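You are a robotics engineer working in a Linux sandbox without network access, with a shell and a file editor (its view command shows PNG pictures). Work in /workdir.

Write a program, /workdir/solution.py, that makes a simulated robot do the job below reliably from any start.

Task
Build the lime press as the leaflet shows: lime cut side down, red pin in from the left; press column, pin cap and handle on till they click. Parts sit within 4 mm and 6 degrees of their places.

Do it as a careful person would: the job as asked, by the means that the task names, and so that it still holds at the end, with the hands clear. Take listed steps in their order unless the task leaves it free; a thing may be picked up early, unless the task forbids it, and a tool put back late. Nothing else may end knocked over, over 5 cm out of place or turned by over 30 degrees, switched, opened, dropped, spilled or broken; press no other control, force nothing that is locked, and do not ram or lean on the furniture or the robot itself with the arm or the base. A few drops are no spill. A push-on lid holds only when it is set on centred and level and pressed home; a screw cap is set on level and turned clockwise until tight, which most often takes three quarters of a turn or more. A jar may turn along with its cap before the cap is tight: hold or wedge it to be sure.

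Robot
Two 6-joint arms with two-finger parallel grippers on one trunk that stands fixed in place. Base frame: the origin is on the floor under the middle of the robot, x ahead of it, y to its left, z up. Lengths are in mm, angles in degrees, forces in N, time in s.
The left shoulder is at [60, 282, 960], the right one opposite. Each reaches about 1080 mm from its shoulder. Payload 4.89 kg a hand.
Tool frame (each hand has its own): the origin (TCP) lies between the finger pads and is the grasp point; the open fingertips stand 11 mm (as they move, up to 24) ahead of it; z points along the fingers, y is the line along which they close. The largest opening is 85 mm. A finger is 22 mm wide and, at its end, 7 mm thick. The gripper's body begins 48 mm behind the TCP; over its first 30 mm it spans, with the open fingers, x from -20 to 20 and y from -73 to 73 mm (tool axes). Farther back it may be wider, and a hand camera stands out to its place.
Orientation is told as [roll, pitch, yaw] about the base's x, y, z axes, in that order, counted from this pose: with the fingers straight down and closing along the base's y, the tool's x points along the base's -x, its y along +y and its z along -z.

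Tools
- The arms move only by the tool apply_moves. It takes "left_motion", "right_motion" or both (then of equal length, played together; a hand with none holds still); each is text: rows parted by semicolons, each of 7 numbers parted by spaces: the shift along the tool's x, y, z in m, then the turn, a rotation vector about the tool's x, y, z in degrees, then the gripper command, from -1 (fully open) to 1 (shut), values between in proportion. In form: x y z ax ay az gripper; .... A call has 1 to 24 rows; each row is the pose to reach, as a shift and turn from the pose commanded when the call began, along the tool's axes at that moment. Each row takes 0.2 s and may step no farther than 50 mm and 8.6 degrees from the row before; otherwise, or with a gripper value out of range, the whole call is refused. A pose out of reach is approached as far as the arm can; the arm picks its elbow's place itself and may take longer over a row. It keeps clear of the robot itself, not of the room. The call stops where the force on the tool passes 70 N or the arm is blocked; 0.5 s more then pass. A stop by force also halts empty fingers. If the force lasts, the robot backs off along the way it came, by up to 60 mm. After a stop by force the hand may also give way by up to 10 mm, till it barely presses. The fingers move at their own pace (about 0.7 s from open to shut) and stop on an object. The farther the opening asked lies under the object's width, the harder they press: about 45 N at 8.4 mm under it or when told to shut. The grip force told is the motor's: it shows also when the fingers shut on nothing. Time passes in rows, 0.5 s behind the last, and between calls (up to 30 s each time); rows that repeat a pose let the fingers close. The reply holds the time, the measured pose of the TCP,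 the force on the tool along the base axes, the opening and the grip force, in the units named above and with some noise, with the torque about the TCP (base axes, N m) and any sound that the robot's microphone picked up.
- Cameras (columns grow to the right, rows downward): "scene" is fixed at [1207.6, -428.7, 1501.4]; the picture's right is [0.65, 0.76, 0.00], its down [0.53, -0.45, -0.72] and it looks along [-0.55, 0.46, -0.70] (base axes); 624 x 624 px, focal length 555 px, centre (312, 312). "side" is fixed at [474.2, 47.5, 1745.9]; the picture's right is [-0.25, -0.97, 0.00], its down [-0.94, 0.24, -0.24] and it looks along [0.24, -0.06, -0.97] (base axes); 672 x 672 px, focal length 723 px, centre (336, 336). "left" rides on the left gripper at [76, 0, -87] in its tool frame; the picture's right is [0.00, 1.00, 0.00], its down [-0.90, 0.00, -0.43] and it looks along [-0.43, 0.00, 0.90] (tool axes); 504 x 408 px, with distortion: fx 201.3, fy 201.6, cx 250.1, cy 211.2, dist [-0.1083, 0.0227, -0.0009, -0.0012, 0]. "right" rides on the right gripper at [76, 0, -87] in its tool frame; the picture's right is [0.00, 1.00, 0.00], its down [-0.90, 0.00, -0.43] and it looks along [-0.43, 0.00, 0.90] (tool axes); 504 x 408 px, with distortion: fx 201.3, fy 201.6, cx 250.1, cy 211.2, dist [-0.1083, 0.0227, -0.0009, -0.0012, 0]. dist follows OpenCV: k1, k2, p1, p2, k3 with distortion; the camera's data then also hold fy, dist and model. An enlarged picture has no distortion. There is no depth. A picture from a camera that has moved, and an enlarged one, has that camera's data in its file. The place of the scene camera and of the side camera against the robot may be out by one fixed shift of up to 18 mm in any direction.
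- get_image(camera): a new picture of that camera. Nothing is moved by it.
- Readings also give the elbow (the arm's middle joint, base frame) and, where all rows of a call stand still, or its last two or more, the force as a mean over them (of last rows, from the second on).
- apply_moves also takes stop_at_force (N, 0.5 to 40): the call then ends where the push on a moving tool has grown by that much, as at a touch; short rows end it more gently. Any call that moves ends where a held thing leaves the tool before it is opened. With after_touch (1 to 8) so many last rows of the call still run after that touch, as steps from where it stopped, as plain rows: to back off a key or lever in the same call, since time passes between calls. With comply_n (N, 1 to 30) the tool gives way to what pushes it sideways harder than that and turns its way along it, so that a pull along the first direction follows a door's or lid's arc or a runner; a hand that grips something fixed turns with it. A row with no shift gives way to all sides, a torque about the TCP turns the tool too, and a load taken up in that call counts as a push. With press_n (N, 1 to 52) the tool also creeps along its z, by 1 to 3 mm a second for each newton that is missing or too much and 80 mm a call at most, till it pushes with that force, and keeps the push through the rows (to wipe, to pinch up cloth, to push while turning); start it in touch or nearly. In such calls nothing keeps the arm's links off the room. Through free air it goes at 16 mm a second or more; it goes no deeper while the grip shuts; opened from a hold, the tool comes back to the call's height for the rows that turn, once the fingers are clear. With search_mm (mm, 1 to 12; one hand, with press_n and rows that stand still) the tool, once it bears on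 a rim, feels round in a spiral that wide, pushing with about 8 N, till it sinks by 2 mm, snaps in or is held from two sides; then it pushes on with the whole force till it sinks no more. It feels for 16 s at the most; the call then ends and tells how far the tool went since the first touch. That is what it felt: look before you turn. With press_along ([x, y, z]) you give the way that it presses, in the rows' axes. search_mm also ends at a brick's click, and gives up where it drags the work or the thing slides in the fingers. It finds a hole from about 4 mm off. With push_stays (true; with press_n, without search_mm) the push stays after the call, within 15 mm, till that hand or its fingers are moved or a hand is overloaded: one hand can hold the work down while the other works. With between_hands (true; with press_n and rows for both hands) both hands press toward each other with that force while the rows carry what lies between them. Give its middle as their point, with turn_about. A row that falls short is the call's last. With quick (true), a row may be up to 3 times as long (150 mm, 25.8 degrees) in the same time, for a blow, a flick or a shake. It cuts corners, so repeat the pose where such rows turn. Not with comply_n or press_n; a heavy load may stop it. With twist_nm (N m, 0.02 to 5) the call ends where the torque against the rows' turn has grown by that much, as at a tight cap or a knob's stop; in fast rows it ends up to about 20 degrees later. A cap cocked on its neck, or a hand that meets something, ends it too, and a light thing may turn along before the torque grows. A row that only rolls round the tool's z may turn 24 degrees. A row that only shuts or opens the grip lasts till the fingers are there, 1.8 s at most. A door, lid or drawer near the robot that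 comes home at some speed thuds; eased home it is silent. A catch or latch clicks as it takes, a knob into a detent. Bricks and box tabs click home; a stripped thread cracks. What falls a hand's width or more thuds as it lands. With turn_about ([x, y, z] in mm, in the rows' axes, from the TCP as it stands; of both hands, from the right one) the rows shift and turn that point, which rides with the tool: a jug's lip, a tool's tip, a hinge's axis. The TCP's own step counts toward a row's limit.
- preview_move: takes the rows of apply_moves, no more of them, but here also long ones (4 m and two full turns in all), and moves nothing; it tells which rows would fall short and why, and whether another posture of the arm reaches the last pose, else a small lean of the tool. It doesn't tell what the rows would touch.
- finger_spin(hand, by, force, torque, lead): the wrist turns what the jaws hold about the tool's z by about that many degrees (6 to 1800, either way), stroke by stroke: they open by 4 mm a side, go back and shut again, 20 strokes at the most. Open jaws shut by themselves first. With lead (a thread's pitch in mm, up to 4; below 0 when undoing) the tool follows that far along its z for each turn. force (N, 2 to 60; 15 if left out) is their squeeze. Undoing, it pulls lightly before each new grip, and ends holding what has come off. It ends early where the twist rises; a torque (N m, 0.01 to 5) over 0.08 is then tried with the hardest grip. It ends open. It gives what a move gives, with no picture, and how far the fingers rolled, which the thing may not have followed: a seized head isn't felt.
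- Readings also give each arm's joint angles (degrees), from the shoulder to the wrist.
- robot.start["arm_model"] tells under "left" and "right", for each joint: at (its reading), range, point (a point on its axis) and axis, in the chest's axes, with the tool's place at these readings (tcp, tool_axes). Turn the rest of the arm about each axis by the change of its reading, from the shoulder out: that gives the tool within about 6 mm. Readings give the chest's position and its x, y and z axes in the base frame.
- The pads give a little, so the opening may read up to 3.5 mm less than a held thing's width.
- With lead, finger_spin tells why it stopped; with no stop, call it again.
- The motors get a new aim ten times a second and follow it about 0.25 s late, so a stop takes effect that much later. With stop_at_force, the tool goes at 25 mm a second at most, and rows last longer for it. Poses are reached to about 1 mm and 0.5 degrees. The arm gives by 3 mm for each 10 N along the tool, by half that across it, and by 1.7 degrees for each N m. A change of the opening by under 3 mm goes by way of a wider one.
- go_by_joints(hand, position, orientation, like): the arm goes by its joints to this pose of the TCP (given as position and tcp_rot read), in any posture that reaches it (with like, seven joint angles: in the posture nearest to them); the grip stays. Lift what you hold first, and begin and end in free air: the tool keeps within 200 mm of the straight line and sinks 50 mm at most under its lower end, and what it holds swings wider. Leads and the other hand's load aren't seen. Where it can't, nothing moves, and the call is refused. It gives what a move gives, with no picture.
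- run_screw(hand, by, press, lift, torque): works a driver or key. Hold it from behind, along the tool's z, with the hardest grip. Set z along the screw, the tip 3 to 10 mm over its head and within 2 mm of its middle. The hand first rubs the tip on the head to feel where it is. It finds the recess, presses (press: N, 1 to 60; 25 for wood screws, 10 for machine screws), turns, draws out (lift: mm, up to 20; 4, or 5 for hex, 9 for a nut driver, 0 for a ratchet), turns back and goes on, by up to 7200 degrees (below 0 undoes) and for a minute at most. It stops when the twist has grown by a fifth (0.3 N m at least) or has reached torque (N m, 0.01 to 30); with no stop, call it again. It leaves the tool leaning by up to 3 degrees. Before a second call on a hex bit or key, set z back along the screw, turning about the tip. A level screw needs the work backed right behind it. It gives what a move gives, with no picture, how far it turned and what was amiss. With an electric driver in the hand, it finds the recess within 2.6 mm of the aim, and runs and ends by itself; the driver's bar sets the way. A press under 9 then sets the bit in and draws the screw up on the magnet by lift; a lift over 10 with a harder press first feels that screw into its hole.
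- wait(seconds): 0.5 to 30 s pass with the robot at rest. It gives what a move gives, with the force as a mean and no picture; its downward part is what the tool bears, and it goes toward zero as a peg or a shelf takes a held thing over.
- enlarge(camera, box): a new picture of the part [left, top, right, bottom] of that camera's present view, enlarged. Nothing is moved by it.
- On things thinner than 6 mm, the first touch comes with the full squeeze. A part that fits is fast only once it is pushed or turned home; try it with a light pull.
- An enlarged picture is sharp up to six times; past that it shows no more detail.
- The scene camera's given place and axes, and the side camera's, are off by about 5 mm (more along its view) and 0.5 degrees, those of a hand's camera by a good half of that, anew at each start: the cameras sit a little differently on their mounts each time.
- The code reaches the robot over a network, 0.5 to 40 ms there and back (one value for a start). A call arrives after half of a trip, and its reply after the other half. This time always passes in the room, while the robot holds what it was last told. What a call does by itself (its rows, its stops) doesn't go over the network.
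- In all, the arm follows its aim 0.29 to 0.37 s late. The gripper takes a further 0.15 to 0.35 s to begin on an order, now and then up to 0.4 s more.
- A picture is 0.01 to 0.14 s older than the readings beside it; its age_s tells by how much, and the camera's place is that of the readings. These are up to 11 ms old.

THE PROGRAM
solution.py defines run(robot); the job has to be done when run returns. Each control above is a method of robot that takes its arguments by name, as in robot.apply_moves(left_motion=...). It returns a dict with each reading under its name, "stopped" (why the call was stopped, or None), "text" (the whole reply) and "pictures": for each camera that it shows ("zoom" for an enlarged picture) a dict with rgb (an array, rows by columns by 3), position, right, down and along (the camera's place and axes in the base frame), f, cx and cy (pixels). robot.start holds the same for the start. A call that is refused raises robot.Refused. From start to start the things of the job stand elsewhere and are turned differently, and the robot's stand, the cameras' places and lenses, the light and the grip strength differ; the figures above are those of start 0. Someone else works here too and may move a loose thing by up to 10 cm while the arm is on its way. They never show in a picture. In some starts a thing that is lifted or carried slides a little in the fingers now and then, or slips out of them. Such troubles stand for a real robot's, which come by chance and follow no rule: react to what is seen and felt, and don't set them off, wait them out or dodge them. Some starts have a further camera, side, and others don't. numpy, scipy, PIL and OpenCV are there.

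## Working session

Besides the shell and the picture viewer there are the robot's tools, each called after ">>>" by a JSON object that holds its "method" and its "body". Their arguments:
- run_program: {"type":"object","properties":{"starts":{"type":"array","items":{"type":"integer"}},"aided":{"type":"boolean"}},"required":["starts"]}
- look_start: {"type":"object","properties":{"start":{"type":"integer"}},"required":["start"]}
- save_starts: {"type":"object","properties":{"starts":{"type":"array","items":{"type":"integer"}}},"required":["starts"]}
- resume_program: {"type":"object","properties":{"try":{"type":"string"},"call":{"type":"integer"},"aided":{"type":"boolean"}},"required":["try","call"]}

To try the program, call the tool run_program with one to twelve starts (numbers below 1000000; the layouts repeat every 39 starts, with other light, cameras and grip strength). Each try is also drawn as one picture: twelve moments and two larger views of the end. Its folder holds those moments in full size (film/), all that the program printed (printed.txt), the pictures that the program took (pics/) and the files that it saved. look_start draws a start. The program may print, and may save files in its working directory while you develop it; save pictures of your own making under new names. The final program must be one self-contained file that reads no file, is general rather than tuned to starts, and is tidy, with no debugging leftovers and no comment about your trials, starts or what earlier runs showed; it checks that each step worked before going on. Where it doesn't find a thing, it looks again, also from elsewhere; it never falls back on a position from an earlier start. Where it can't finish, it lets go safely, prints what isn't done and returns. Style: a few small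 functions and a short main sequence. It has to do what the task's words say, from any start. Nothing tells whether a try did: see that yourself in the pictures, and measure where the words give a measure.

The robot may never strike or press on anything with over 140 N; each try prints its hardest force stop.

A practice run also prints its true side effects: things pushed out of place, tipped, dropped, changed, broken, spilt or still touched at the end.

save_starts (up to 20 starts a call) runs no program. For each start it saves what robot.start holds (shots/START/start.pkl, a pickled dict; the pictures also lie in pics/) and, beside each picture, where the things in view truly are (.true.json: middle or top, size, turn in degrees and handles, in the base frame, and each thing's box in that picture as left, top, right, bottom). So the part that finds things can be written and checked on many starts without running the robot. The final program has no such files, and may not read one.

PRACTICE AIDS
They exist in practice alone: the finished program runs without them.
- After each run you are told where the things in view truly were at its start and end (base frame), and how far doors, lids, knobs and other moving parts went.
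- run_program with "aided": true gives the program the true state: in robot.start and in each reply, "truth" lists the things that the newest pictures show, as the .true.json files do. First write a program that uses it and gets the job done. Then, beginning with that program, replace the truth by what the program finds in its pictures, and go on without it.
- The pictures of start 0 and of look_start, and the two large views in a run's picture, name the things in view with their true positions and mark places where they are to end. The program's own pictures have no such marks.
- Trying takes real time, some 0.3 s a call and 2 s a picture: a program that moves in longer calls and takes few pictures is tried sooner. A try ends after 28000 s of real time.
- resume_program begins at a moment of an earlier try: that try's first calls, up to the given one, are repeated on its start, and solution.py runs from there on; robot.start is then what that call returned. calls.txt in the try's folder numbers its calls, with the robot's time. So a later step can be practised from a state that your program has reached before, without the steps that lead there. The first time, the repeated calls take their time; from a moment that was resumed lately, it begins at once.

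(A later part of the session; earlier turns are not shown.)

```bash
cd /workdir; cat src/f_find.py src/g_cell.py
```

```text
# ---------------------------------------------------------------- finding things

class Looks(NamedTuple):
    colour: str
    heart: tuple  # a point in the midst of that colour
    extent: tuple  # how far the colour goes from there, along the thing's x and y
    headings: range  # in which it may stand, as far as they look different


ANY, HALF, ROUND = range(0, 360, 10), range(-90, 90, 10), range(1)
LOOKS = {
    "base": Looks("green", (0, 0, 14), (85, 55), ANY),
    "leaflet": Looks("paper", (-72, 0, 0), (26, 212), range(-36, 37, 3)),
    "left tray": Looks("beige", (0, 0, 5), (130, 100), range(0, 360, 6)),
    "right tray": Looks("beige", (0, 0, 5), (130, 100), range(-90, 90, 6)),
    "bracket": Looks("green", (-44, 0, 9), (65, 32), ANY),
    "lever": Looks("green", (-47, 0, -3), (58, 22), ANY),
    "lime": Looks("green", (0, 0, 12), (22, 22), ROUND),
    "funnel": Looks("yellow", (0, 0, 20), (30, 30), ROUND),
    "pin": Looks("red", (0, 7, 0), (11, 8), ANY),
    "handle": Looks("brown", (-35, 0, 0), (36, 12), HALF),
    "beaker": Looks("grey", (0, 0, 30), (25, 25), ROUND),
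    "strainer": Looks("grey", (0, 0, 10), (26, 26), ROUND),
    "column": Looks("grey", (0, 0, 138), (15, 15), HALF),
    "cap": Looks("black", (0, -8, 0), (11, 9), HALF),
}
GRAIN = 4
FINGER_TRIANGLES = 96


def resting(name):
    """The poses in which the thing may rest, with its heart over the origin."""
    looks, points = LOOKS[name], SHAPES[name].points
    poses = [turn(Z, a) for a in looks.headings]
    if name == "funnel":
        poses += [turn(Z, a) @ turn(Y, 30) for a in range(0, 360, 30)]
    return [shift(*-apply(pose, looks.heart)[:2], -apply(pose, points)[:, 2].min()) @ pose for pose in poses]


def silhouette(view, points):
    hull = cv2.convexHull(view.project(points).clip(-9999, 9999).astype(np.int32))
    return cv2.fillConvexPoly(np.zeros(view.rgb.shape[:2], np.uint8), hull, 1)


def colour_map(views, colour, grid, ground, claimed, doubt=0):
    """For each point of the grid, the share of the views that show the colour there.

    Only what shows in front of the ground counts; on the fingers or the claimed things it counts by the doubt.
    """
    total, count = 0, 0.3
    for view in views:
        taken = np.max([silhouette(view, p) for p in [*claimed, *view.screens[:FINGER_TRIANGLES]]], 0)
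        free = silhouette(view, ground) > cv2.dilate(taken, np.ones((7, 7)))
        pixels = view.project(grid)
        weight = sample(free.astype(np.float32), pixels) * view.covers(pixels)
        total += sample(view.coloured(colour), pixels) * np.maximum(weight, doubt * view.covers(pixels))
        count += np.maximum(0.7 * weight + 0.3 * view.covers(pixels), np.sign(doubt) * view.covers(pixels))
    return total / count


def colour_marks(name):
    """Points on the thing that show its colour."""
    cloud, looks = SHAPES[name].cloud, LOOKS[name]
    return cloud[(abs(cloud - looks.heart) < (*looks.extent, 25)).all(1)]


def lookalikes(name, known):
    """The points of each known thing that shows this thing's colour."""
    return [apply(pose, SHAPES[other].points) for other, pose in known.items()
            if other == "leaflet" or LOOKS[other].colour == LOOKS[name].colour]


def stencil(marks):
    """Weights that add up a map under the marks and take off some of what lies round them."""
    cells = np.round(marks[:, :2] / GRAIN).astype(int)
    half = abs(cells).max() + 7
    under = np.zeros((2 * half + 1,) * 2, np.float32)
    under[tuple((cells + half).T)] = 1
    under = cv2.morphologyEx(under, cv2.MORPH_CLOSE, np.ones((5, 5)))
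    around = cv2.dilate(under, np.ones((9, 9))) - cv2.dilate(under, np.ones((3, 3)))
    return under / under.sum() - 0.7 * around / around.sum()


def candidates(name, views, area, floor, known):
    """The likeliest places of the thing by its colour, each as a score and a few poses, the best one first."""
    looks, poses, claimed = LOOKS[name], resting(name), lookalikes(name, known)
    marks, size = colour_marks(name), norm(looks.extent)
    axes = [np.arange(low - size - 16, high + size + 16, GRAIN) for low, high in area]
    spots = np.stack(np.meshgrid(*axes, [floor], indexing="ij"), -1)[:, :, 0]
    ground = np.vstack([spots[3::4, ::4], spots[3::4, ::4] + (100, 0, 0)]).reshape(-1, 3)
    shown = colour_map(views, looks.colour, spots + Z * apply(poses[0], looks.heart)[2], ground, claimed)
    scores = np.array([cv2.filter2D(shown.astype(np.float32), -1, stencil(apply(pose, marks))) for pose in poses])
    within = ((spots[..., :2] > np.min(area, 1)) & (spots[..., :2] < np.max(area, 1))).all(2)
    spots, scores = spots[within], scores[:, within]
    enough = max(0.07, scores.max() * (0.8 if size > 60 else 0.3))
    for _ in range(5):
        near = norm(spots - spots[scores.max(0).argmax()], axis=1) < max(25, size)
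        best = scores[:, near].max(1)
        if best.max() > enough:
            likely = np.argsort(-best)[:(best > 0.75 * best.max()).sum()]
            yield best.max(), [shift(spots[near][scores[i, near].argmax()]) @ poses[i] for i in likely]
        scores[:, near] = 0


def find(name, views, area, floors, known):
    """Where in the area (ranges of x and y), at about one of these heights, the views show the thing, or None."""
    shape, found = SHAPES[name], []
    places = sorted((c for floor in floors for c in candidates(name, views, area, floor, known)), key=lambda c: -c[0])
    if name == "leaflet":  # its print is all edges, so its colour has to do
        return next((guesses[0] for colour, guesses in places if colour > 0.3), None)
    spread = leeway(name, (8, 8, 1), np.array([10, 10, 0]) if name == "funnel" else 8 * Z)
    for colour, guesses in places[:5]:
        heart = apply(guesses[0], LOOKS[name].heart)
        near = sorted((v for v in views if v.covers(v.project(heart), 10)), key=lambda v: norm(v.pose[:3, 3] - heart))
        if near and colour > 1.5 * max((score for score, _ in found), default=0) ** 2:
            pose = search(shape, guesses, near[:5], lattice(X, Y, 12, 3), 3, spread)
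            found.append((agreement(shape, pose, near[:5], 2) * colour ** 0.5, pose))
    score, pose = max(found, key=lambda pair: pair[0], default=(0, None))
    LOG("find", name, [(round(float(f[0]), 2), round(float(c[0]), 2)) for f, c in zip(found, places)])
    return pose if score > 0.14 else None


def attitudes(name):
    """The ways in which a fallen part may lie, some 15 degrees apart, with its middle at the origin."""
    axis = ROUND_ABOUT.get(name, Z if name == "column" else X)
    level = frame(Rotation.align_vectors([X], [axis])[0].as_matrix()) @ shift(-SHAPES[name].middle)
    pitches, rolls = range(-45, 46, 15), range(0, 360, 30)
    if name in ROUND_ABOUT or name == "column":
        pitches, rolls = range(-90, 91, 15), (0,) if name in ROUND_ABOUT else (0, 90)
    return [turn(Z, yaw) @ turn(Y, pitch) @ turn(X, roll) @ level for pitch in pitches for roll in rolls
            for yaw in np.linspace(0, 360, int(24 * np.cos(np.radians(pitch))) + 1, endpoint=False)]


def end_for_end(name, pose):
    across = X if name == "cap" else Y
    return pose @ shift(SHAPES[name].middle) @ turn(across, 180) @ shift(-SHAPES[name].middle)


class ColourVolume:
    """How much the views show a thing's colour at each point over the table, within reach of a spot on it."""

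    def __init__(self, name, views, spot, reach, known):
        size, marks = SHAPES[name].size, colour_marks(name)
        self.grain, self.marks, rim = 3 if size < 55 else 4, marks[::len(marks) // 60 + 1], size / 2 + 10
        axes = [np.arange(-reach - rim, reach + rim, self.grain)] * 2 + [np.arange(-rim, 150 + rim, self.grain)]
        grid = np.stack(np.meshgrid(*axes, indexing="ij"), -1)
        points = spot + grid.reshape(len(grid), -1, 3)
        shown = colour_map(views, LOOKS[name].colour, points, points[::4, ::7].reshape(-1, 3), lookalikes(name, known), 0.45)
        shown = np.where(grid[..., 2] < -self.grain, -2, shown.reshape(grid.shape[:3]))
        within = (norm(grid[..., :2], axis=3) < reach) & (abs(grid[..., 2] - 77) < 73)
        likely = np.argsort(-(gaussian_filter(shown.clip(0), 0.15 * size / self.grain) * within).ravel())[:6000]
        self.origin, self.shown, self.middles = points[0, 0], shown.ravel(), points.reshape(-1, 3)[likely]
        self.strides = np.array([shown[0].size, shown[0, 0].size, 1])

    def scores(self, pose, shifts=np.zeros((1, 3))):
        """For each shift of the pose, how much of the thing shows its colour there."""
        cells = [np.round(p / self.grain).astype(int) @ self.strides for p in (apply(pose, self.marks) - self.origin, shifts)]
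        return self.shown.take(np.add.outer(*cells), mode="clip").mean(0).clip(0)


def find_fallen(name, views, spot, reach, known, guesses):
    """The pose, however it lies, that the views show the part in: within reach of the spot, or near a guess."""
    shape, colours = SHAPES[name], ColourVolume(name, views, spot, reach, known)
    shifts, likely = colours.middles - colours.middles[0], []
    poses = [shift(colours.middles[0]) @ attitude for attitude in attitudes(name)]
    for pose in sorted(poses, key=lambda pose: -colours.scores(pose, shifts).max())[:250]:
        colour = colours.scores(pose, shifts)
        best = np.argsort(-colour)[:400]
        scores = edge_scores(shape, shift(shifts[best[0]]) @ pose, views, shifts[best] - shifts[best[0]], colours.grain)
        scores *= colour[best] ** 0.5
        likely.append((scores.max(), shift(shifts[best[scores.argmax()]]) @ pose))
    poses = guesses + [pose for _, pose in sorted(likely, key=lambda pair: -pair[0])[:12]]
    for keep in (4, 1):
        poses = [fit(shape, pose, views, leeway(name, 6, 15), (6, 5, 4, 3, 3, 2, 2, 1.5, 1, 1)) for pose in poses]
        poses = sorted(poses, key=lambda p: -agreement(shape, p, views, 1.5) * (0.1 + colours.scores(p)[0]) ** 0.5)[:keep]
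    if name in TELLTALES:
        poses += [fit(shape, end_for_end(name, poses[0]), views, leeway(name, 1, 1), (1, 1, 0.7))]
    return max(poses, key=lambda pose: (edge_support(TELLTALES.get(name, shape), pose, views, 0.7) - 0.2).sum())


# ---------------------------------------------------------------- the robot among the things

ROOM = 12  # mm kept free round a travelling hand


def box_distances(points, boxes):
    """How near the points come to each of the boxes, up to 30 mm."""
    points = points[((points > boxes.min((0, 1)) - 30) & (points < boxes.max((0, 1)) + 30)).all(1), None]
    outside = np.maximum(np.maximum(boxes[:, 0] - points, points - boxes[:, 1]), 0)
    return norm(outside, axis=2).min(0, initial=30)


def clouds(things):
    return [apply(pose, SHAPES[name].cloud) for name, pose in things.items()]


class Cell:
    """The robot and what is known of the things round it."""

    def __init__(self, robot):
        self.link = Link(robot)
        self.hands = {side: Hand(self.link, side) for side in SIDES}
        self.mounts = {side: np.zeros(6) for side in SIDES}
        self.places = {}  # the poses of the things at rest
        self.sources = {}  # where the parts lay when they were taken
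        self.built = ["base"]
        self.table = 0
        self.surveys = 0

    def other(self, hand):
        return next(h for h in self.hands.values() if h is not hand)

    def things(self):
        return {**self.places, **{h.load: h.pose @ h.hold for h in self.hands.values() if h.load}}

    def view(self, hand, picture, name=None):
        """The picture as a view of the named thing, which the hands and the other things may hide."""
        view = View(hand.side, picture, self.mounts)
        bodies = [(hand_shape(round(self.other(hand).gap)), self.other(hand).pose)]
        bodies += [(SHAPES[n], pose) for n, pose in self.things().items() if name and n != name]
        screens = [apply(pose, shape.triangles) for shape, pose in bodies
                   if view.covers(view.project(apply(pose, shape.cloud))).any()]
        fingers = apply(hand.pose, hand_shape(round(hand.gap)).triangles[:FINGER_TRIANGLES])
        view.screens = np.concatenate([fingers, *screens])
        return view

    def look(self, hand, name):
        return self.view(hand, hand.picture(apply(self.things()[name], SHAPES[name].points)), name)

    def obstacles(self, hand):
        """Points on the other hand and on all things but this hand's load."""
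        other = self.other(hand)
        things = {name: pose for name, pose in self.things().items() if name != hand.load}
        return np.vstack([apply(other.pose, hand_shape(round(other.gap)).cloud), *clouds(things)])

    def clearances(self, hand, pose, boxes, obstacles):
        """How near each of the boxes (in the tool frame), and last the wrist, comes to the obstacles or the table."""
        local = apply(inv(pose), obstacles)
        lowest = pose[2, 3] + (boxes * pose[2, :3]).min(1).sum(1) - self.table
        wrist = min(norm(obstacles[::5] - joint, axis=1).min() for joint in wrist_joints(hand.side, pose)) - 65
        return np.r_[np.minimum(box_distances(local, boxes), lowest), wrist]

    def blocked(self, hand, poses):
        """For each pose, whether the hand or its load would come too near to anything there."""
        boxes = np.concatenate([hand_boxes(hand.gap), hand_boxes(hand.gap if hand.load else hand.asked_gap)])
        if hand.load:
            load = apply(hand.hold, SHAPES[hand.load].points)
            boxes = np.concatenate([boxes, [(load.min(0), load.max(0))]])
        obstacles = self.obstacles(hand)
        return np.array([self.clearances(hand, pose, boxes, obstacles).min() < ROOM for pose in poses])

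    def vantage(self, hand, pose):
        """The pose, raised till the hand is free and drawn in till the arm reaches it."""
        for rise in range(0, 300, 8):
            if not self.blocked(hand, [hand.within_reach(raised(pose, rise))]):
                return hand.within_reach(raised(pose, rise))
        raise Trouble(f"no room for the {hand.side} hand")

    def travel(self, hand, goal):
        """Go to the goal, rising over what stands in the way; a load is carried slowly and no higher than needed."""
        line = [hand.aim, *between(hand.side, hand.aim, goal, 24 if hand.load else 46)]
        heights = np.array([pose[2, 3] for pose in line])
        if hand.load:
            heights[1:-1] = heights.min()
        for _ in range(40):
            heights = np.minimum(np.maximum.accumulate(heights), np.maximum.accumulate(heights[::-1])[::-1])
            path = [hand.within_reach(raised(pose, height - pose[2, 3]), 4) for pose, height in zip(line, heights)]
            blocked = self.blocked(hand, path)
            if not blocked.any():
                tops = [raised(pose, top - pose[2, 3]) for pose, top in zip(path, maximum_filter1d(heights, 3))]
                return hand.move(*[hand.within_reach(pose, 4) for pose in tops[:1] + tops + tops[-1:]], goal)
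            heights += 10 * blocked
        raise Trouble(f"no way for the {hand.side} hand")

    def park(self, hand):
        goal = shift(360, 285 * SIDES[hand.side], 1100) @ DOWN
        if distance(hand.pose, goal) > 20:
            self.travel(hand, goal)

    def two_views(self, hand, name, pose):
        """Views of the thing from both sides of that pose of the hand."""
        sides = sorted((pose @ shift(0, y, 0) for y in (50, -50)), key=lambda p: distance(p, hand.pose))
        views = []
        for side in sides:
            self.travel(hand, self.vantage(hand, side))
            views.append(self.look(hand, name))
        return views
```

```bash
cd /workdir; cat src/h_plan.py src/i_look.py
```

```text
# ---------------------------------------------------------------- choosing grasps

OPEN_BY = 13  # mm over a part's width


def grasps(grip):
    """The grip at each of its yaws and leans; leaning, the fingers' lower corners keep their height."""
    for yaw, lean in itertools.product(grip.yaws, grip.leans):
        corner = 11 * np.sin(np.radians(lean))
        tip = shift(grip.tip) @ turn(Z, yaw) @ shift(corner, 0, abs(corner))
        yield Grasp(tip @ upright(0, lean) @ shift(0, 0, -fingertip(grip.width)), grip.width)


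def awkwardness(cell, hand, pose, gap, rise, obstacles):
    """How bad a pose is to take or leave a part in, coming from that much higher; over 100 where it won't do."""
    tilt, spare = angle(pose[:3, 2], -Z), 1 if hand.load else 6
    if tilt > 73 or not (hand.reaches(pose, spare + 3) and hand.reaches(raised(pose, rise), spare)):
        return np.inf
    room = cell.clearances(hand, pose, hand_boxes(gap), obstacles)
    tips, fingers, rest = room[:2].min(), room[2:6].min(), room[6:].min()
    stretch, _, roll = posture(hand.side, pose)
    crowding = np.maximum(0, [4 - tips, 6 - fingers, (20 - rest) / 3]) ** 2 / 4
    strain = (max(0, stretch - 740) / 28) ** 2 + max(0, -SIDES[hand.side] * pose[1, 3] - 80) / 40
    return (tilt / 20) ** 2 + (roll / 120) ** 2 + strain + crowding.sum() + 100 * (room.min() <= 0)


def seat(cell, name):
    joint = JOINTS[name]
    return cell.places[joint.parent] @ shift(joint.place)


def way_in(cell, name):
    joint = JOINTS[name]
    return cell.places[joint.parent][:3, :3] @ joint.way


def best_twin(cell, hand, name, pose, grasp, rise):
    """Of the part's poses that equal this one, the least awkward for that grasp: its awkwardness and the pose."""
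    obstacles = np.vstack(clouds({**cell.places, name: pose}))
    options = [pose @ twin for twin in twins(name)]
    costs = [awkwardness(cell, hand, option @ grasp.pose, grasp.width + OPEN_BY, rise, obstacles) for option in options]
    return min(costs), options[np.argmin(costs)]


def best_seat(cell, hand, name, grasp):
    joint = JOINTS[name]
    return best_twin(cell, hand, name, seat(cell, name), grasp, 15 - joint.way[2] * joint.stroke)


def hands_for(cell, name):
    return [cell.hands[side] for side in {"pin": ["left"], "cap": ["right"]}.get(name, SIDES)]


def plan_pick(cell, name):
    """The hand and grasp that suit both the part's place and its seat; the part's pose becomes the twin to take."""
    for grip in GRIPS[name]:
        least, plan = 100, None
        for hand, grasp in itertools.product(hands_for(cell, name), grasps(grip)):
            cost, pose = best_twin(cell, hand, name, cell.places[name], grasp, 45)
            if cost < least and (cost := cost + best_seat(cell, hand, name, grasp)[0]) < least:
                least, plan = cost, (hand, grasp, pose)
        if plan:
            hand, grasp, cell.places[name] = plan
            LOG("plan", name, hand.side, round(least, 1), "tilt", round(angle((plan[2] @ grasp.pose)[:3, 2], -Z)))
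            return hand, grasp
    raise Trouble(f"no hand can take the {name} to its place")


def plan_push(cell, name):
    """The hand and its pose from which to push on a part that is in."""
    options = [(*best_twin(cell, hand, name, seat(cell, name), grasp, 15), hand, grasp)
               for hand, grasp in itertools.product(hands_for(cell, name), grasps(PUSHES[name]))]
    cost, pose, hand, grasp = min(options, key=lambda option: option[0])
    if cost > 100:
        raise Trouble(f"no hand can push on the {name}")
    return hand, pose @ grasp.pose


def base_path(base, middle, degrees):
    """Poses of the base as it is drawn to that middle and then turned."""
    draw = np.r_[middle - base[:2, 3], 0]
    drawn = [shift(share * draw) @ base for share in np.linspace(0, 1, int(norm(draw) / 8) + 2)]
    return drawn + [drawn[-1] @ turn(Z, a) for a in np.linspace(0, degrees, int(abs(degrees) / 4) + 1)[1:]]


def slide_poses(path, grasp, degrees):
    """The tool's poses that take the base along the path; a wrench has some play before it bites."""
    bite = shift(31, 0, 0) @ turn(Z, 11 * np.sign(degrees)) @ shift(-31, 0, 0)
    return [path[0] @ grasp.pose] + [pose @ bite @ grasp.pose for pose in path] + [path[-1] @ grasp.pose]


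def slide_costs(cell, base, ways):
    """How bad each way of sliding the base to each place between the trays is for the things round it."""
    trays = {name: pose for name, pose in cell.places.items() if "tray" in name}
    parts = np.vstack(clouds({n: pose for n, pose in cell.places.items() if n != "base" and n not in trays}))
    rims, (tray_x, tray_y, _) = np.vstack(clouds(trays))[:, :2], np.mean([p[:3, 3] for p in trays.values()], 0)
    outline = np.array([[(-a, -b, 0), (a, b, 20)] for a, b in ((71, 55), (81, 51), (85, 41))])
    for x, (holds, degrees) in itertools.product(np.arange(base[0, 3] + 60, tray_x - 90, -10), ways):
        width, y = max((min(norm(rims - (x, tray_y + dy), axis=1).min(), 100) - abs(dy) / 20, tray_y + dy)
                       for dy in range(-24, 25, 2))
        path = base_path(base, (x, y), degrees)
        room = min(box_distances(apply(inv(pose), parts), outline).min() for pose in path[1::2])
        cost = abs(x - base[0, 3]) / 150 + max(0, x - 800) / 20 + max(0, 12 - room)
        cost += max(0, 96 - width) / 2 * bool(degrees) + 25 * (abs(heading(path[-1][:3, 0])) > 30)
        yield cost, holds, path, degrees


def plan_slide(cell):
    """The hand, its grasp, and the base's path and turn that bring it within easy reach, its front to the robot."""
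    base, least, plan = cell.places["base"], 50, None
    askew, obstacles = heading(base[:3, 0]), np.vstack(clouds({n: p for n, p in cell.places.items() if n != "base"}))
    ways = [(list(grasps(grip)), sense * (-sense * askew % 360)) for sense, grip in WRENCHES.items()]
    ways.append(([Grasp(shift(-20, 0, 0) @ turn(Z, -askew) @ pose, width) for pose, width in grasps(HOOK)], 0))
    for cost, holds, path, degrees in sorted(slide_costs(cell, base, ways), key=lambda option: option[0]):
        for hand, grasp in itertools.product(cell.hands.values(), holds):
            poses = slide_poses(path[::4] + path[-1:], grasp, degrees)
            if cost < least and abs(np.diff([posture(hand.side, pose)[2] for pose in poses])).max() < 90:
                strain = max(awkwardness(cell, hand, pose, grasp.width, 30, obstacles) for pose in poses)
                if cost + strain / 2 < least:
                    least, plan = cost + strain / 2, (hand, grasp, path, degrees)
    if not plan:
        raise Trouble("no hand can slide the base")
    LOG("slide", round(least, 1), plan[0].side, plan[1].width, (plan[2][-1] - base)[:2, 3], plan[3])
    return plan


# ---------------------------------------------------------------- looking

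SURE = 0.3  # the agreement from which a fit is believed


def survey(cell):
    """Wide views of the table; each survey looks from other places than the one before."""
    ahead, outward = [(0, 190), (40, 290), (-40, 130)][cell.surveys % 3]
    cell.surveys += 1
    views = []
    for x, lean in ((520, 0), (650, 8), (780, 20)):
        for hand in cell.hands.values():
            eye = np.array([x + ahead, outward * SIDES[hand.side], 1150])
            cell.travel(hand, cell.vantage(hand, shift(eye - (upright(0, lean) @ CAMERA)[:3, 3]) @ upright(0, lean)))
        for hand, part in itertools.product(cell.hands.values(), ([0, 15, 309, 265], [195, 15, 504, 265])):
            views.append(cell.view(hand, hand.enlarge(part)))
    for hand in cell.hands.values():
        cell.park(hand)
    return views


def search_area(cell, name):
    """The ranges of x and y in which to look for the thing, and the heights on which it may stand."""
    if "base" not in cell.places:
        return ((400, 1100), (-300, 300)), [cell.table] if cell.table else range(680, 821, 20)
    x, y, z = cell.places["base"][:3, 3]
    if name == "leaflet":
        return ((x + 80, x + 400), (y - 150, y + 150)), [z]
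    if "tray" in name:
        return ((x - 200, x + 200), sorted(y + SIDES[name.split()[0]] * np.array([100, 350]))), [z]
    x, y, _ = np.mean([cell.places[side + " tray"][:3, 3] for side in SIDES], 0)
    return ((x - 165, x + 280), (y - 520, y + 520)), [z + (5 if name in CRADLED else 2.5)]


def search_for(cell, name, views=()):
    """Find the thing on the table, in these views or else in new ones; tells the views that showed it."""
    cell.places.pop(name, None)
    for fresh in (not views, True, True):
        views = survey(cell) if fresh else views
        pose = find(name, views, *search_area(cell, name), cell.places)
        if pose is not None:
            cell.places[name] = pose
            TRUTH(cell, name)
            return views
    raise Trouble(f"the {name} is nowhere to be seen")


def views_round(cell, spot, points, name):
    """Views of the points from all round that spot, by both hands."""
    views = []
    for hand in cell.hands.values():
        side = SIDES[hand.side]
        cell.park(cell.other(hand))
        aim = np.array([min(spot[0] - 30, 740), side * max(side * spot[1] + 50, -100), cell.table])
        for yaw, lean in ((0, 25), (-90, 20), (0, -15), (90, 20), (130, 0)):
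            camera = upright(side * yaw, lean) @ CAMERA @ turn(X, 12)
            pose = shift(aim - 290 * camera[:3, 2] - camera[:3, 3]) @ upright(side * yaw, lean)
            cell.travel(hand, cell.vantage(hand, raised(pose, max(0, cell.table + 205 - pose[2, 3]))))
            views.append(cell.view(hand, hand.picture(points), name))
    return views


def calibrate(cell):
    """Look at the base from all round, to learn how the cameras sit on the hands and how high the table is."""
    base = cell.places["base"]
    views = views_round(cell, base[:3, 3], apply(base, SHAPES["base"].points), "base")
    reaches = (14, 12, 10, 8, 6, 4, 3, 2, 1.5, 1, 1, 0.7, 0.7, 0.7)
    base, = fit_together([SHAPES["base"]], [base], [(10, 10, 15, 0, 0, 5)], [views], reaches, SIDES)
    LOG("calibrated", cell.mounts, [round(agreement(SHAPES["base"], base, [v]), 2) for v in views])
    if min(agreement(SHAPES["base"], base, [v for v in views if v.camera == side]) for side in SIDES) < 0.4:
        raise Trouble("the cameras' views of the base do not agree")
    cell.places["base"], cell.table = base, base[2, 3]
    TRUTH(cell, "base")


def find_wall(cell, views):
    """The y at which the table ends on the right, against the wall."""
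    x, y, z = cell.places["right tray"][:3, 3]
    grid = np.stack(np.meshgrid(x + np.arange(-120, 121, 4), y - np.arange(200, 600, 4), [z]), -1)[:, :, 0]
    wood = colour_map(views, "wood", grid, grid.reshape(-1, 3), []).mean(1)
    return grid[np.flatnonzero(wood > 0.4 * wood.max())[-1], 0, 1]


def find_everything(cell):
    views = search_for(cell, "base")
    cell.table = cell.places["base"][2, 3]
    views = search_for(cell, "leaflet", views)
    calibrate(cell)
    for name in list(LOOKS)[1:]:
        views = search_for(cell, name, views)
    cell.hands["right"].wall = find_wall(cell, views)
    LOG("wall", cell.hands["right"].wall)


def hover(cell, name, pose):
    """That pose of the tool, raised till the fingertips are well over the part."""
    top = apply(cell.places[name], SHAPES[name].points)[:, 2].max()
    return raised(pose, max(45, top + 40 - pose[2, 3]))


def accept(cell, name, pose, views):
    """Take the pose as the thing's place if each view bears it out; else the thing counts as lost."""
    support = [agreement(SHAPES[name], pose, [view]) for view in views]
    LOG("  seen", name, difference(cell.places[name], pose), np.round(support, 2))
    if np.mean(support) > SURE and min(support) > SURE / 2:
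        cell.places[name] = pose
        TRUTH(cell, name)
        return True
    del cell.places[name]
    return False


def locate(cell, hand, name, pose):
    """Look closely at a loose thing from round that pose of the hand; tells whether it is there."""
    views, known = cell.two_views(hand, name, pose), cell.places[name]
    spot = (*apply(known, LOOKS[name].heart)[:2], apply(known, SHAPES[name].points)[:, 2].min())
    guesses = [known] + [shift(spot) @ turn(Z, heading(known[:3, 0])) @ rest for rest in resting(name)]
    found = search(SHAPES[name], guesses, views, lattice(X, Y, 10, 2), 2, leeway(name, 4, 4))
    return accept(cell, name, found, views)


def confirm(cell, hand, name):
    """A last look before the fingers go down: the thing has to be where it was seen."""
    shape, known, views = SHAPES[name], cell.places[name], [cell.look(hand, name)]
    found = search(shape, [known], views, lattice(X, Y, 16, 2), 2, leeway(name, (2, 2, 0.3), 0.3))
    LOG("  confirm", name, difference(known, found), round(agreement(shape, found, views), 2))
    if distance(found, known) > 3 or agreement(shape, found, views) < 0.6 * SURE:
        del cell.places[name]
        raise Trouble(f"the {name} is no longer where it was")


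def relocate_press(cell, before):
    """Find the base anew; what is built on it has gone along."""
    cell.places = before
    old = before["base"]
    parts = {name: inv(old) @ cell.places.pop(name) for name in cell.built}
    try:
        search_for(cell, "base")
    finally:
        cell.places.update({name: cell.places.get("base", old) @ place for name, place in parts.items()})


def refresh(cell, hand, name, pose):
    """Look at a part of the press from round that pose of the hand, to have its place as this hand sees it."""
    views, before = cell.two_views(hand, name, pose), dict(cell.places)
    spread = leeway(name, 1.5, np.array([0.2, 3 if name == "lever" else 0.2, 1]))
    if not accept(cell, name, fit(SHAPES[name], before[name], views, spread), views):
        relocate_press(cell, before)
        raise Trouble(f"the {name} was not where it had been")


def pinch_point(hand):
    """The tool's axes, set in the middle of where the pads touch the load."""
    points = apply(hand.hold, SHAPES[hand.load].cloud)
    points = points[(abs(points[:, 0]) < 13) & (points[:, 2] < fingertip(hand.gap) + 2)]
    if not len(points):
        raise Trouble(f"the {hand.load} has slid out from between the pads")
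    return hand.pose @ shift(points[abs(points[:, 1]) > abs(points[:, 1]).max() - 1.5].mean(0) * (1, 0, 1))


def regauge(cell, hand):
    """See how the load sits in the hand: about as it was taken, unless it has clearly slid down or swung."""
    name, tool, pads = hand.load, hand.pose, pinch_point(hand)
    shape, views, held = SHAPES[name], [cell.look(hand, name)], tool @ hand.hold
    kept = search(shape, [held], views, lattice(tool[:3, 0], tool[:3, 1], 1.5, 0.5), 1, leeway(name, 0.7, 0.5))
    swing = name != "lime"  # whose outline does not show a tilt
    swung = [pads @ turn(Y, a) @ inv(pads) @ held for a in range(-24 * swing, 24 * swing + 1, 4)]
    slid = search(shape, swung, views, np.outer(np.arange(-40, 5), Z), 1.5, leeway(name, 1, 2 * swing))
    support = [agreement(shape, pose, views) for pose in (kept, slid)]
    LOG("  held", name, *[difference(pads, pose @ inv(held) @ pads) for pose in (kept, slid)], np.round(support, 2))
    if max(support) < 0.8 * SURE:
        raise Trouble(f"the {name} is not seen in the hand")
    hand.hold = inv(tool) @ (slid if support[1] > support[0] + 0.1 else kept)
```

```bash
cd /workdir; cat src/j_steps.py; cat ft.py fs.py x_aid.py x_drop.py e14.py x_log.py mk.py
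```

```text
# ---------------------------------------------------------------- the steps

ATTEMPTS = 5


def grips(hand, name, width):
    return max(width - 4.5, SOFT_GAPS.get(name, 0) + 1.2) < hand.gap < width + 3


def grab(cell, hand, name, grasp):
    """Come down on the part and shut the fingers on it."""
    goal = cell.places[name] @ grasp.pose
    hand.asked_gap = grasp.width + OPEN_BY
    cell.travel(hand, hand.within_reach(hover(cell, name, goal)))
    confirm(cell, hand, name)
    hand.move(raised(goal, 40), step=20)
    hand.feel(goal, 8)
    SAY(hand, "at", difference(goal, hand.pose))
    if (hand.pose - goal)[2, 3] > 3:
        raise Trouble(f"the fingers met something on their way to the {name}")
    hand.set_gap(SOFT_GAPS.get(name, 0))
    SAY(hand, "shut")
    if not grips(hand, name, grasp.width):
        raise Trouble(f"the fingers missed the {name}")


def short_of_seat(cell, hand):
    return (seat(cell, hand.load) - hand.pose @ hand.hold)[:3, 3] @ way_in(cell, hand.load)


def draw_out(cell, hand):
    """Draw the load back out of its joint."""
    back = JOINTS[hand.load].stroke + 8 - short_of_seat(cell, hand)
    hand.move(shift(-back * way_in(cell, hand.load)) @ hand.aim, step=8)


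def at_seat(cell, hand, name, grasp, back):
    """The tool's pose that holds the part so far back from its seat."""
    cost, pose = best_seat(cell, hand, name, grasp)
    if cost == np.inf:
        raise Trouble(f"the {name} cannot be brought to its place as it is held")
    return shift(-back * way_in(cell, name)) @ pose @ grasp.pose


def look_at_seat(cell, hand, name, grasp):
    """Look at the part's seat with the hand turned as it will be there."""
    outlook = raised(at_seat(cell, hand, name, grasp, JOINTS[name].stroke), 20)
    behind_fingers = max(0, -(inv(outlook) @ seat(cell, name))[0, 3])
    refresh(cell, hand, JOINTS[name].parent, outlook @ shift(-behind_fingers, 0, 0))


def fetch(cell, name):
    """Take the part up, after a close look at its seat and at it by the hand that takes it; tells that hand."""
    seen_by = None
    for _ in range(ATTEMPTS):
        if name not in cell.places:
            search_for(cell, name)
        hand, grasp = plan_pick(cell, name)
        if hand is seen_by:
            break
        cell.park(cell.other(hand))
        hand.asked_gap = 85
        look_at_seat(cell, hand, name, grasp)
        seen_by = locate(cell, hand, name, hover(cell, name, cell.places[name] @ grasp.pose)) and hand
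    else:
        raise Trouble(f"the {name} could not be made out from close by")
    grab(cell, hand, name, grasp)
    hold = inv(hand.pose) @ cell.places.pop(name)
    hand.load, hand.hold, hand.width = name, shift(0, inv(grasp.pose)[1, 3] - hold[1, 3], 0) @ hold, grasp.width
    if distance(hand.pose @ hold, seat(cell, name)) < JOINTS[name].stroke:
        draw_out(cell, hand)
    else:
        cell.sources[name] = hand.pose @ hand.hold
        hand.move(raised(hand.aim, 25), step=10)
    return hand


def let_go(cell, hand):
    """Open the fingers and rise clear."""
    if hand.load:
        cell.places[hand.load], hand.load = hand.pose @ hand.hold, None
    hand.set_gap(min(85, hand.gap + OPEN_BY - 2))
    hand.move(hand.within_reach(raised(hand.aim, 25)), cell.vantage(hand, raised(hand.aim, 40)), step=15)


@contextlib.contextmanager
def touching(cell, name):
    """Gives a hand whose fingertips rest on the outer end of a part that is in; draws it off afterwards."""
    (hand, pose), way = plan_push(cell, name), way_in(cell, name)
    hand.asked_gap = PUSHES[name].width
    cell.travel(hand, pose)
    hand.feel(shift(20 * way) @ pose, 3)
    SAY(hand, "touching", difference(pose, hand.pose))
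    try:
        yield hand
    finally:
        hand.press(way, 1)
        hand.move(pose, step=8)


def line_up(cell, hand):
    """Take the load to its joint's mouth, unless it slides in by itself."""
    name, stroke = hand.load, JOINTS[hand.load].stroke
    cell.travel(hand, at_seat(cell, hand, name, hand.grasp, stroke + 10))
    regauge(cell, hand)
    hand.settle(at_seat(cell, hand, name, hand.grasp, min(stroke, short_of_seat(cell, hand))), way_in(cell, name))


def is_home(cell, hand):
    if hand.load in CLICKING:
        return cell.link.clicked
    return short_of_seat(cell, hand) < 2.5 + JOINTS[hand.load].fall


def push_home(cell, hand, backer=None):
    """Push the load in, feeling for the hole if it catches at the mouth; the backer pushes against it."""
    name, joint, way = hand.load, JOINTS[hand.load], way_in(cell, hand.load)
    short = functools.partial(short_of_seat, cell, hand)

    def press(force):
        if backer:
            backer.press(-way, max(2, force - 2), push_stays=True)
        hand.press(way, force, short())
        SAY(hand, f"press {force}", np.round(inv(seat(cell, name)) @ hand.pose @ hand.hold, 1)[:3, 3])

    hand.feel(shift((short() + 2) * way) @ hand.aim, 4, step=1.5)
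    SAY(hand, "feel", np.round(inv(seat(cell, name)) @ hand.pose @ hand.hold, 1)[:3, 3])
    if short() > max(3 + joint.fall, joint.stroke - 7):
        press(4)
    if short() > max(3 + joint.fall, joint.stroke - 7):
        hand.press(way, 8, search_mm=3)
        SAY(hand, "search", np.round(inv(seat(cell, name)) @ hand.pose @ hand.hold, 1)[:3, 3])
    force = min(8, joint.force)
    while not is_home(cell, hand) and force <= joint.force and short() > -5:
        before = short()
        press(force)
        if before - short() < 1.5:
            force += 6 if short() < 5 else np.inf
    for force in (10, 2) if backer else (2,):
        press(force)
    if not is_home(cell, hand):
        draw_out(cell, hand)
        raise Trouble(f"the {name} did not go home")


def inspect(cell, hand, name):
    """Check by sight that the part sits in its place."""
    meant, views = cell.places[name], cell.two_views(hand, name, hand.aim)
    if not accept(cell, name, fit(SHAPES[name], meant, views, leeway(name, 3, 3)), views):
        raise Trouble(f"the {name} is not seen in its place")
    miss = difference(meant, cell.places[name])
    if norm(miss[:3]) > 3.5 or norm(miss[3:]) > 5.5:
        raise Trouble(f"the {name} sits {norm(miss[:3]):.1f} mm and {norm(miss[3:]):.1f} degrees off its place")


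def put_back(cell, hand):
    """Set the load down where it was taken."""
    goal = cell.sources[hand.load] @ inv(hand.hold)
    cell.travel(hand, cell.vantage(hand, raised(goal, 30)))
    hand.feel(raised(goal, -3), 4)
    let_go(cell, hand)


def recover(cell, keep):
    """After trouble: a hand keeps its load if it may and still has it; else it ends open and clear."""
    for hand in cell.hands.values():
        hand.play([hand.aim] * 2)
        if hand.load and not grips(hand, hand.load, hand.width):
            hand.load = None
        if hand.load and not keep:
            put_back(cell, hand)
        elif not hand.load and not (hand.gap > 20 and hand.asked_gap and not cell.blocked(hand, [hand.pose])):
            let_go(cell, hand)


def add_part(cell, name):
    if hand := next((hand for hand in cell.hands.values() if hand.load), None):
        cell.park(cell.other(hand))
        look_at_seat(cell, hand, name, hand.grasp)
    else:
        hand = fetch(cell, name)
    cell.link.clicked = False
    line_up(cell, hand)
    with touching(cell, "pin") if name == "cap" else contextlib.nullcontext() as backer:
        push_home(cell, hand, backer)
    let_go(cell, hand)
    cell.places[name] = seat(cell, name)
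    if name not in CLICKING:
        inspect(cell, hand, name)
    cell.built.append(name)


def secure_column(cell):
    """If a catch was heard to let go, press the column home again."""
    if cell.link.popped:
        for hand in cell.hands.values():
            cell.park(hand)
        with touching(cell, "column") as hand:
            hand.press(-Z, JOINTS["column"].force)
            SAY(hand, "secured")
            cell.link.popped = False


def slide_base(cell):
    hand, grasp, path, degrees = plan_slide(cell)
    if distance(path[0], path[-1]) < 15 and not degrees:
        return
    cell.park(cell.other(hand))
    refresh(cell, hand, "base", raised(path[0] @ grasp.pose, 70))
    poses = slide_poses(base_path(cell.places["base"], path[-1][:2, 3], degrees), grasp, degrees)
    hand.asked_gap = grasp.width
    cell.travel(hand, raised(poses[0], 35))
    hand.settle(raised(poses[0], 14), Z)
    confirm(cell, hand, "base")
    hand.feel(raised(hand.aim, -14), 4)
    SAY(hand, "in base", difference(poses[0], hand.pose))
    for i in range(0, len(poses), 5):
        if (hand.pose - poses[0])[2, 3] > 3 or hand.link.readings[hand.side + "_ft_force"][2] > 10:
            break  # a finger is on top of the base
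        hand.move(*poses[i:i + 5])
    SAY(hand, "slid", i)
    cell.places["base"] = hand.pose @ inv(grasp.pose)
    hand.move(raised(hand.aim, 40), step=10)
    if not locate(cell, hand, "base", raised(hand.aim, 40)):
        search_for(cell, "base")


def face_front(cell):
    """Where the base stands back to front or far off, slide it so that the hands get at all its joints."""
    if "base" not in cell.places:
        search_for(cell, "base")
    if abs(heading(cell.places["base"][:3, 0])) > 30 or cell.places["base"][0, 3] > 845:
        slide_base(cell)
    if abs(heading(cell.places["base"][:3, 0])) > 30:
        raise Trouble("the base did not turn all the way")


def persist(cell, step, *arguments):
    """Do the step, and again after trouble."""
    for attempt in range(ATTEMPTS):
        try:
            if attempt:
                recover(cell, keep=attempt % 2)
            return step(cell, *arguments)
        except Trouble as trouble:
            print(f"{step.__name__.replace('_', ' ')}: {trouble}")
    raise Trouble("too many attempts")


def stand_down(cell):
    """Set down what the hands hold and take them clear."""
    for hand in cell.hands.values():
        with contextlib.suppress(Trouble):
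            if hand.load:
                put_back(cell, hand)
        with contextlib.suppress(Trouble):
            let_go(cell, hand)
            cell.park(hand)


def run(robot):
    cell = Cell(robot)
    try:
        persist(cell, find_everything)
        persist(cell, face_front)
        for name in JOINTS:
            persist(cell, add_part, name)
            persist(cell, secure_column)
        print("The press is built.")
    except (Trouble, robot.Refused) as trouble:
        print(f"Stopped: {trouble}. Not done:", ", ".join(name for name in JOINTS if name not in cell.built))
    stand_down(cell)
from fs import *
import dev,time,sys
dev.LOG=lambda *a:None
cv2.setNumThreads(1)
def tilt_of(name,p):
    ax={'pin':Y,'cap':Y,'handle':X,'lever':X}.get(name,Z); return angle(p[:3,:3]@ax,Z)
def in_joint(name,known,views):
    j=JOINTS[name]
    if j.parent not in known: return []
    seat_=known[j.parent]@shift(j.place); way=known[j.parent][:3,:3]@j.way
    tilts=[seat_@turn(X,a)@turn(Y,b) for a in range(-18,19,6) for b in range(-18,19,6)]
    return [search(SHAPES[name],tilts,views,np.outer(np.arange(0,j.stroke+6,3),-way),3,leeway(name,4,8))]
def one(a):
    k,mode=a; run,s,wide,close=S[k]; name=s['name']; c=np.array(s['truth']['centre']); sh=SHAPES[name]
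    V=close if mode=='c' else wide
    if not V: return ''
    views=[rebuild(v,name) for v in V]; known=V[0]['things']; t0=time.time()
    spot,reach=(s['spot'],20+sh.size/4) if mode=='c' else (apply(s['lost'],sh.middle),150)
    p=find_fallen(name,views,np.r_[spot[:2],740],reach,known,in_joint(name,known,views))
    pickle.dump(p,open(f'/tmp/res_{mode}{k}.pkl','wb')); ex=''
    if name in TELLTALES: ex=' ends %s'%[round((edge_support(TELLTALES[name],q,views,0.7)-0.2).sum()) for q in (p,fit(sh, end_for_end(name, p), views, leeway(name, 1, 1), (1, 1, 0.7)))]
    return f"{k} {name} t{s['truth']['tilt']} "+'agree %.2f d%.0f t%.0f'%(agreement(sh,p,views),norm(apply(p,sh.middle)-c),tilt_of(name,p))+ex+' T %.0f'%(time.time()-t0)
S=list(samples())
if __name__=='__main__':
    from multiprocessing import Pool
    for o in Pool(2).imap(one,[(int(k),sys.argv[1]) for k in sys.argv[2:] or range(len(S))]): print(o,flush=True)
from sv import *
def samples(runs='037'):
    for f in sorted(glob.glob(f'runs/{runs}*/samples.pkl')):
        run=f.split('/')[1]; V=load_views(run)
        for s in pickle.load(open(f,'rb')):
            a,b,c=s['i']; yield run,s,V[a:b],V[b:c]
if __name__=='__main__':
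    ims=[]
    for k,(run,s,wide,close) in enumerate(samples()):
        if not close: continue
        v=rebuild(close[0] if s['spot'][1]>0 else close[5]); c=v.project(np.array(s['truth']['centre'])); r=int(v.scale(shift(s['truth']['centre']))*(35+np.ptp(SHAPES[s['name']].points,axis=0).max()*.5))
        a=cv2.resize(cv2.getRectSubPix(v.rgb,(2*r,2*r),tuple(c)),(200,200),interpolation=cv2.INTER_AREA)
        cv2.putText(a,f"{k} {s['name']} t{s['truth']['tilt']}",(3,14),0,.5,(0,0,255),1); ims.append(a)
    ims+=[0*ims[0]]*(-len(ims)%8)
    Image.fromarray(np.vstack([np.hstack(ims[i:i+8]) for i in range(0,len(ims),8)])).save('v/a.png')

def from_truth(T):
    P={}
    for n,k in NAMES.items():
        if k not in T: continue
        t=T[k]; c=np.array(t['centre'],float); foot=t['foot_top_z'][0]; R=turn(Z,t['yaw']+90)
        if n in('pin','cap','handle','lever'):
            if n in('pin','cap'): R=turn(Z,t['yaw']-90)
            P[n]=shift(c)@R@shift({'pin':(0,14,0),'cap':(0,8,0),'handle':(35,0,0),'lever':(57,0,4.5)}[n])
            if n=='cap' and P[n][1,1]<0: P[n]=shift(c)@R@turn(Z,180)@shift(0,8,0)
        elif n=='funnel': P[n]=shift(c[0],c[1],c[2]-16)
        else: P[n]=shift(c[0],c[1],745 if foot>743 else 740)@R@shift(43.5*(n=='bracket'),0,0)
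    return P
def aided_cell(robot):
    cell=Cell(robot); DEV['truth'].update({t['name']:t for t in robot.start['truth']})
    cell.places=from_truth(DEV['truth']); cell.table=740
    cell.places.setdefault('right tray',shift(0,-390,0)@cell.places.get('left tray',np.eye(4))); cell.places.setdefault('left tray',shift(0,390,0)@cell.places['right tray'])
    cell.hands['right'].wall=cell.places['right tray'][1,3]-400
    calibrate(cell)
    return cell
def true(robot,*names):
    robot.get_image(camera='scene')
    return [(n,DEV['truth'][NAMES[n]]['centre'],DEV['truth'][NAMES[n]]['yaw'],DEV['truth'][NAMES[n]]['tilt']) for n in names]

DEV['drops']={}
_play=Hand.play
def _dropping_play(self,poses,**o):
    d=DEV['drops']
    if self.load in d and not o:
        t0=DEV.setdefault(('t0',self.load),DEV['clock'])
        left=int((t0+d[self.load]-DEV['clock'])/0.2)
        if left<len(poses):
            left=max(left,0); d.pop(self.load); gap=self.asked_gap
            if left and (s:=_play(self,poses[:left])): return s
            self.asked_gap=self.gap+7; _play(self,(poses[left:]+poses[-1:]*3)[:3]); self.asked_gap=gap; _play(self,[self.aim]*2)
            print('INJECTED drop of',self.load,'at %.0f'%DEV['clock'],self.pose[:3,3],end=' ')
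            self.link.robot.wait(seconds=2)
            t={t['name']:t for t in self.link.robot.get_image(camera='scene').get('truth',[])}.get(NAMES[self.load])
            print('->',t and (t['centre'],t['yaw'],t['tilt']))
            return 'the held thing left the tool'
    return _play(self,poses,**o)
Hand.play=_dropping_play
_las=look_at_seat
_reg=regauge
def _run(robot):
    rng=np.random.default_rng(int(abs(np.sum(robot.start['pictures']['scene']['rgb'],dtype=np.int64))%100000))
    cell=aided_cell(robot); persist(cell,face_front)
    k=STAGE[round(cell.places['left tray'][0,3]/50+cell.places['base'][0,3]+cell.places['base'][1,3])%len(STAGE)]
    k=int(rng.choice(STAGE))
    names=list(JOINTS); samples=[]
    for n in names[:k]: persist(cell,add_part,n)
    for n in names[k:k+5]:
        try:
            hand=fetch(cell,n); DEV['drops'][n]=rng.uniform(1.5,7)
            real=dict(cell.places)
            try:
                line_up(cell,hand); hand.play([hand.aim]*24)
            except Trouble as e: pass
            lost=hand.pose@hand.hold; hand.load=None
            hand.move(hand.within_reach(raised(hand.aim,40))); hand.asked_gap=85
            for h in cell.hands.values(): cell.park(h)
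            ghosts={m:cell.places.pop(m) for m in names[k:names.index(n)]}
            i0=len(DEV['views']); survey(cell); i1=len(DEV['views']); cell.surveys=0
            t=DEV['truth'][NAMES[n]]; spot=np.array(t['centre'])+rng.normal(0,8,3)
            r=np.ptp(SHAPES[n].points,axis=0).max()*0.5+35
            if spot[2]>720: views_round(cell,spot,spot+r*np.vstack([np.eye(3),-np.eye(3)]),n)
            samples.append(dict(name=n,i=(i0,i1,len(DEV['views'])),spot=spot,lost=lost,truth=DEV['truth'][NAMES[n]],built=list(cell.built)))
            pickle.dump(samples,open('samples.pkl','wb'))
            print('   ',n,t['centre'],t['tilt'],'base',cell.places['base'][:3,3])
            cell.places.update(ghosts); cell.places[n]=seat(cell,n)
        except Trouble as e:
            print(n,e); break
    stand_down(cell)
STAGE=[0,0,1,2,3,4,5,6,7]
def look_at_seat(cell,hand,name,grasp):
    if JOINTS[name].parent in cell.built: _las(cell,hand,name,grasp)


# ---- development hooks
import pickle, time, traceback
np.set_printoptions(precision=1,suppress=True,linewidth=200)
NAMES={'base':'press base','column':'press column','beaker':'juice beaker','bracket':'ring bracket','funnel':'press funnel','strainer':'press strainer','lime':'key lime half','lever':'press lever','pin':'pivot pin','cap':'pin cap','handle':'lever handle','left tray':'left press parts tray','right tray':'right press parts tray','leaflet':'lime press leaflet'}
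DEV={'truth':{},'clock':0,'views':[],'calls':0}
def LOG(*a): print('%4.0f'%DEV['clock'],*[('['+' '.join('%.2f'%v for v in x)+']') if isinstance(x,np.ndarray) and len(x)==2 else x for x in a])
def SAY(h,tag,*a):
    r=h.link.readings; k=h.side
    LOG('  ',tag,k[0],*a,'F',r[k+'_ft_force'],'gap',r[k+'_finger_gap'],(r['stopped'] or '')[:60],[l[:120] for l in r['text'].split('\n') if not l.startswith(('left_','right_','left joints','right joints','chest','clock','stopped in'))] or '','#%d'%DEV['calls'])
def TRUTH(cell,name):
    t=DEV['truth'].get(NAMES[name])
    if t:
        p=cell.places[name]; pts=SHAPES[name].points; c=apply(p,(pts.min(0)+pts.max(0))/2); per=180 if name in('column','right tray','cap','handle') else 360
        a=(heading(p[:3,0] if name not in('pin','cap') else -np.cross(Z,p[:3,1]))-t['yaw']-(-90 if name in('pin','cap') else 90)+per/2)%per-per/2
        LOG('     vs truth',name,c-t['centre'],'' if LOOKS[name].headings==ROUND else round(a),'tilt',t['tilt'])
class Spy:
    def __init__(s,r): s.r=r; s.start=r.start; s.Refused=r.Refused
    def __getattr__(s,n):
        def call(**k):
            out=getattr(s.r,n)(**k); DEV['calls']+=1; DEV['clock']=out.get('clock',DEV['clock']); DEV['truth'].update({t['name']:t for t in out.get('truth',[])})
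            if n=='apply_moves':
                for l in out['text'].split('\n'):
                    if l.startswith('heard') and l!='heard: snap': LOG('   !',l,'#%d'%DEV['calls'])
                if out['stopped'] and 'left the tool' in out['stopped']:
                    side='left' if '(left' in out['stopped'] else 'right'
                    LOG('   ! DROP at',out[side+'_position'],out[side+'_finger_gap'])
                    if DEV['truth']:
                        old=dict(DEV['truth']); s.r.wait(seconds=2); DEV['calls']+=2
                        for t in s.r.get_image(camera='scene').get('truth',[]):
                            DEV['truth'][t['name']]=t; o=old.get(t['name'])
                            if not o or norm(np.subtract(o['centre'],t['centre']))>1.5 or abs(o['tilt']-t['tilt'])>2: LOG('   ! now',t['name'],t['centre'],'yaw',t['yaw'],'tilt',t['tilt'],'was',o and o['centre'])
                if out['stopped'] and 'as much as was asked' not in out['stopped']: LOG('   !',out['stopped'][:200],'#%d'%DEV['calls'])
            return out
        return call
_view=Cell.view
def _logged_view(self,hand,picture,name=None):
    DEV['views'].append(dict(side=hand.side,name=name,pic={**picture,'rgb':cv2.imencode('.jpg',picture['rgb'][...,::-1],[1,97])[1]},things=self.things(),load=hand.load,mounts={k:v.copy() for k,v in self.mounts.items()},hands={k:(h.pose,h.gap) for k,h in self.hands.items()},clock=DEV['clock'],call=DEV['calls'],truth=dict(DEV['truth'])))
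    return _view(self,hand,picture,name)
Cell.view=_logged_view
_run=run
def run(robot):
    import sys,io
    out=sys.stdout; f=open('log.txt','w')
    class Tee:
        def write(s,t):
            f.write(t); f.flush()
            if sys._getframe(1).f_code.co_name!='LOG': out.write(t)
        def flush(s): pass
    sys.stdout=Tee()
    try: _run(Spy(robot))
    except Exception: print(traceback.format_exc()[-1200:])
    finally:
        print('clock %.0f cpu %.0f'%(DEV['clock'],time.process_time())); sys.stdout=out; pickle.dump(DEV['views'],open('views.pkl','wb'))
import sys,glob,re
src=''.join(open(f).read() for f in sorted(glob.glob('src/*.py')))
if 'final' in sys.argv: src=''.join(l for l in src.splitlines(True) if not re.match(r'\s*(LOG|SAY|TRUTH)\(',l))
else: src+=open('x_log.py').read()+''.join(open(a).read() for a in sys.argv[1:])
open('solution.py','w').write(src)
```

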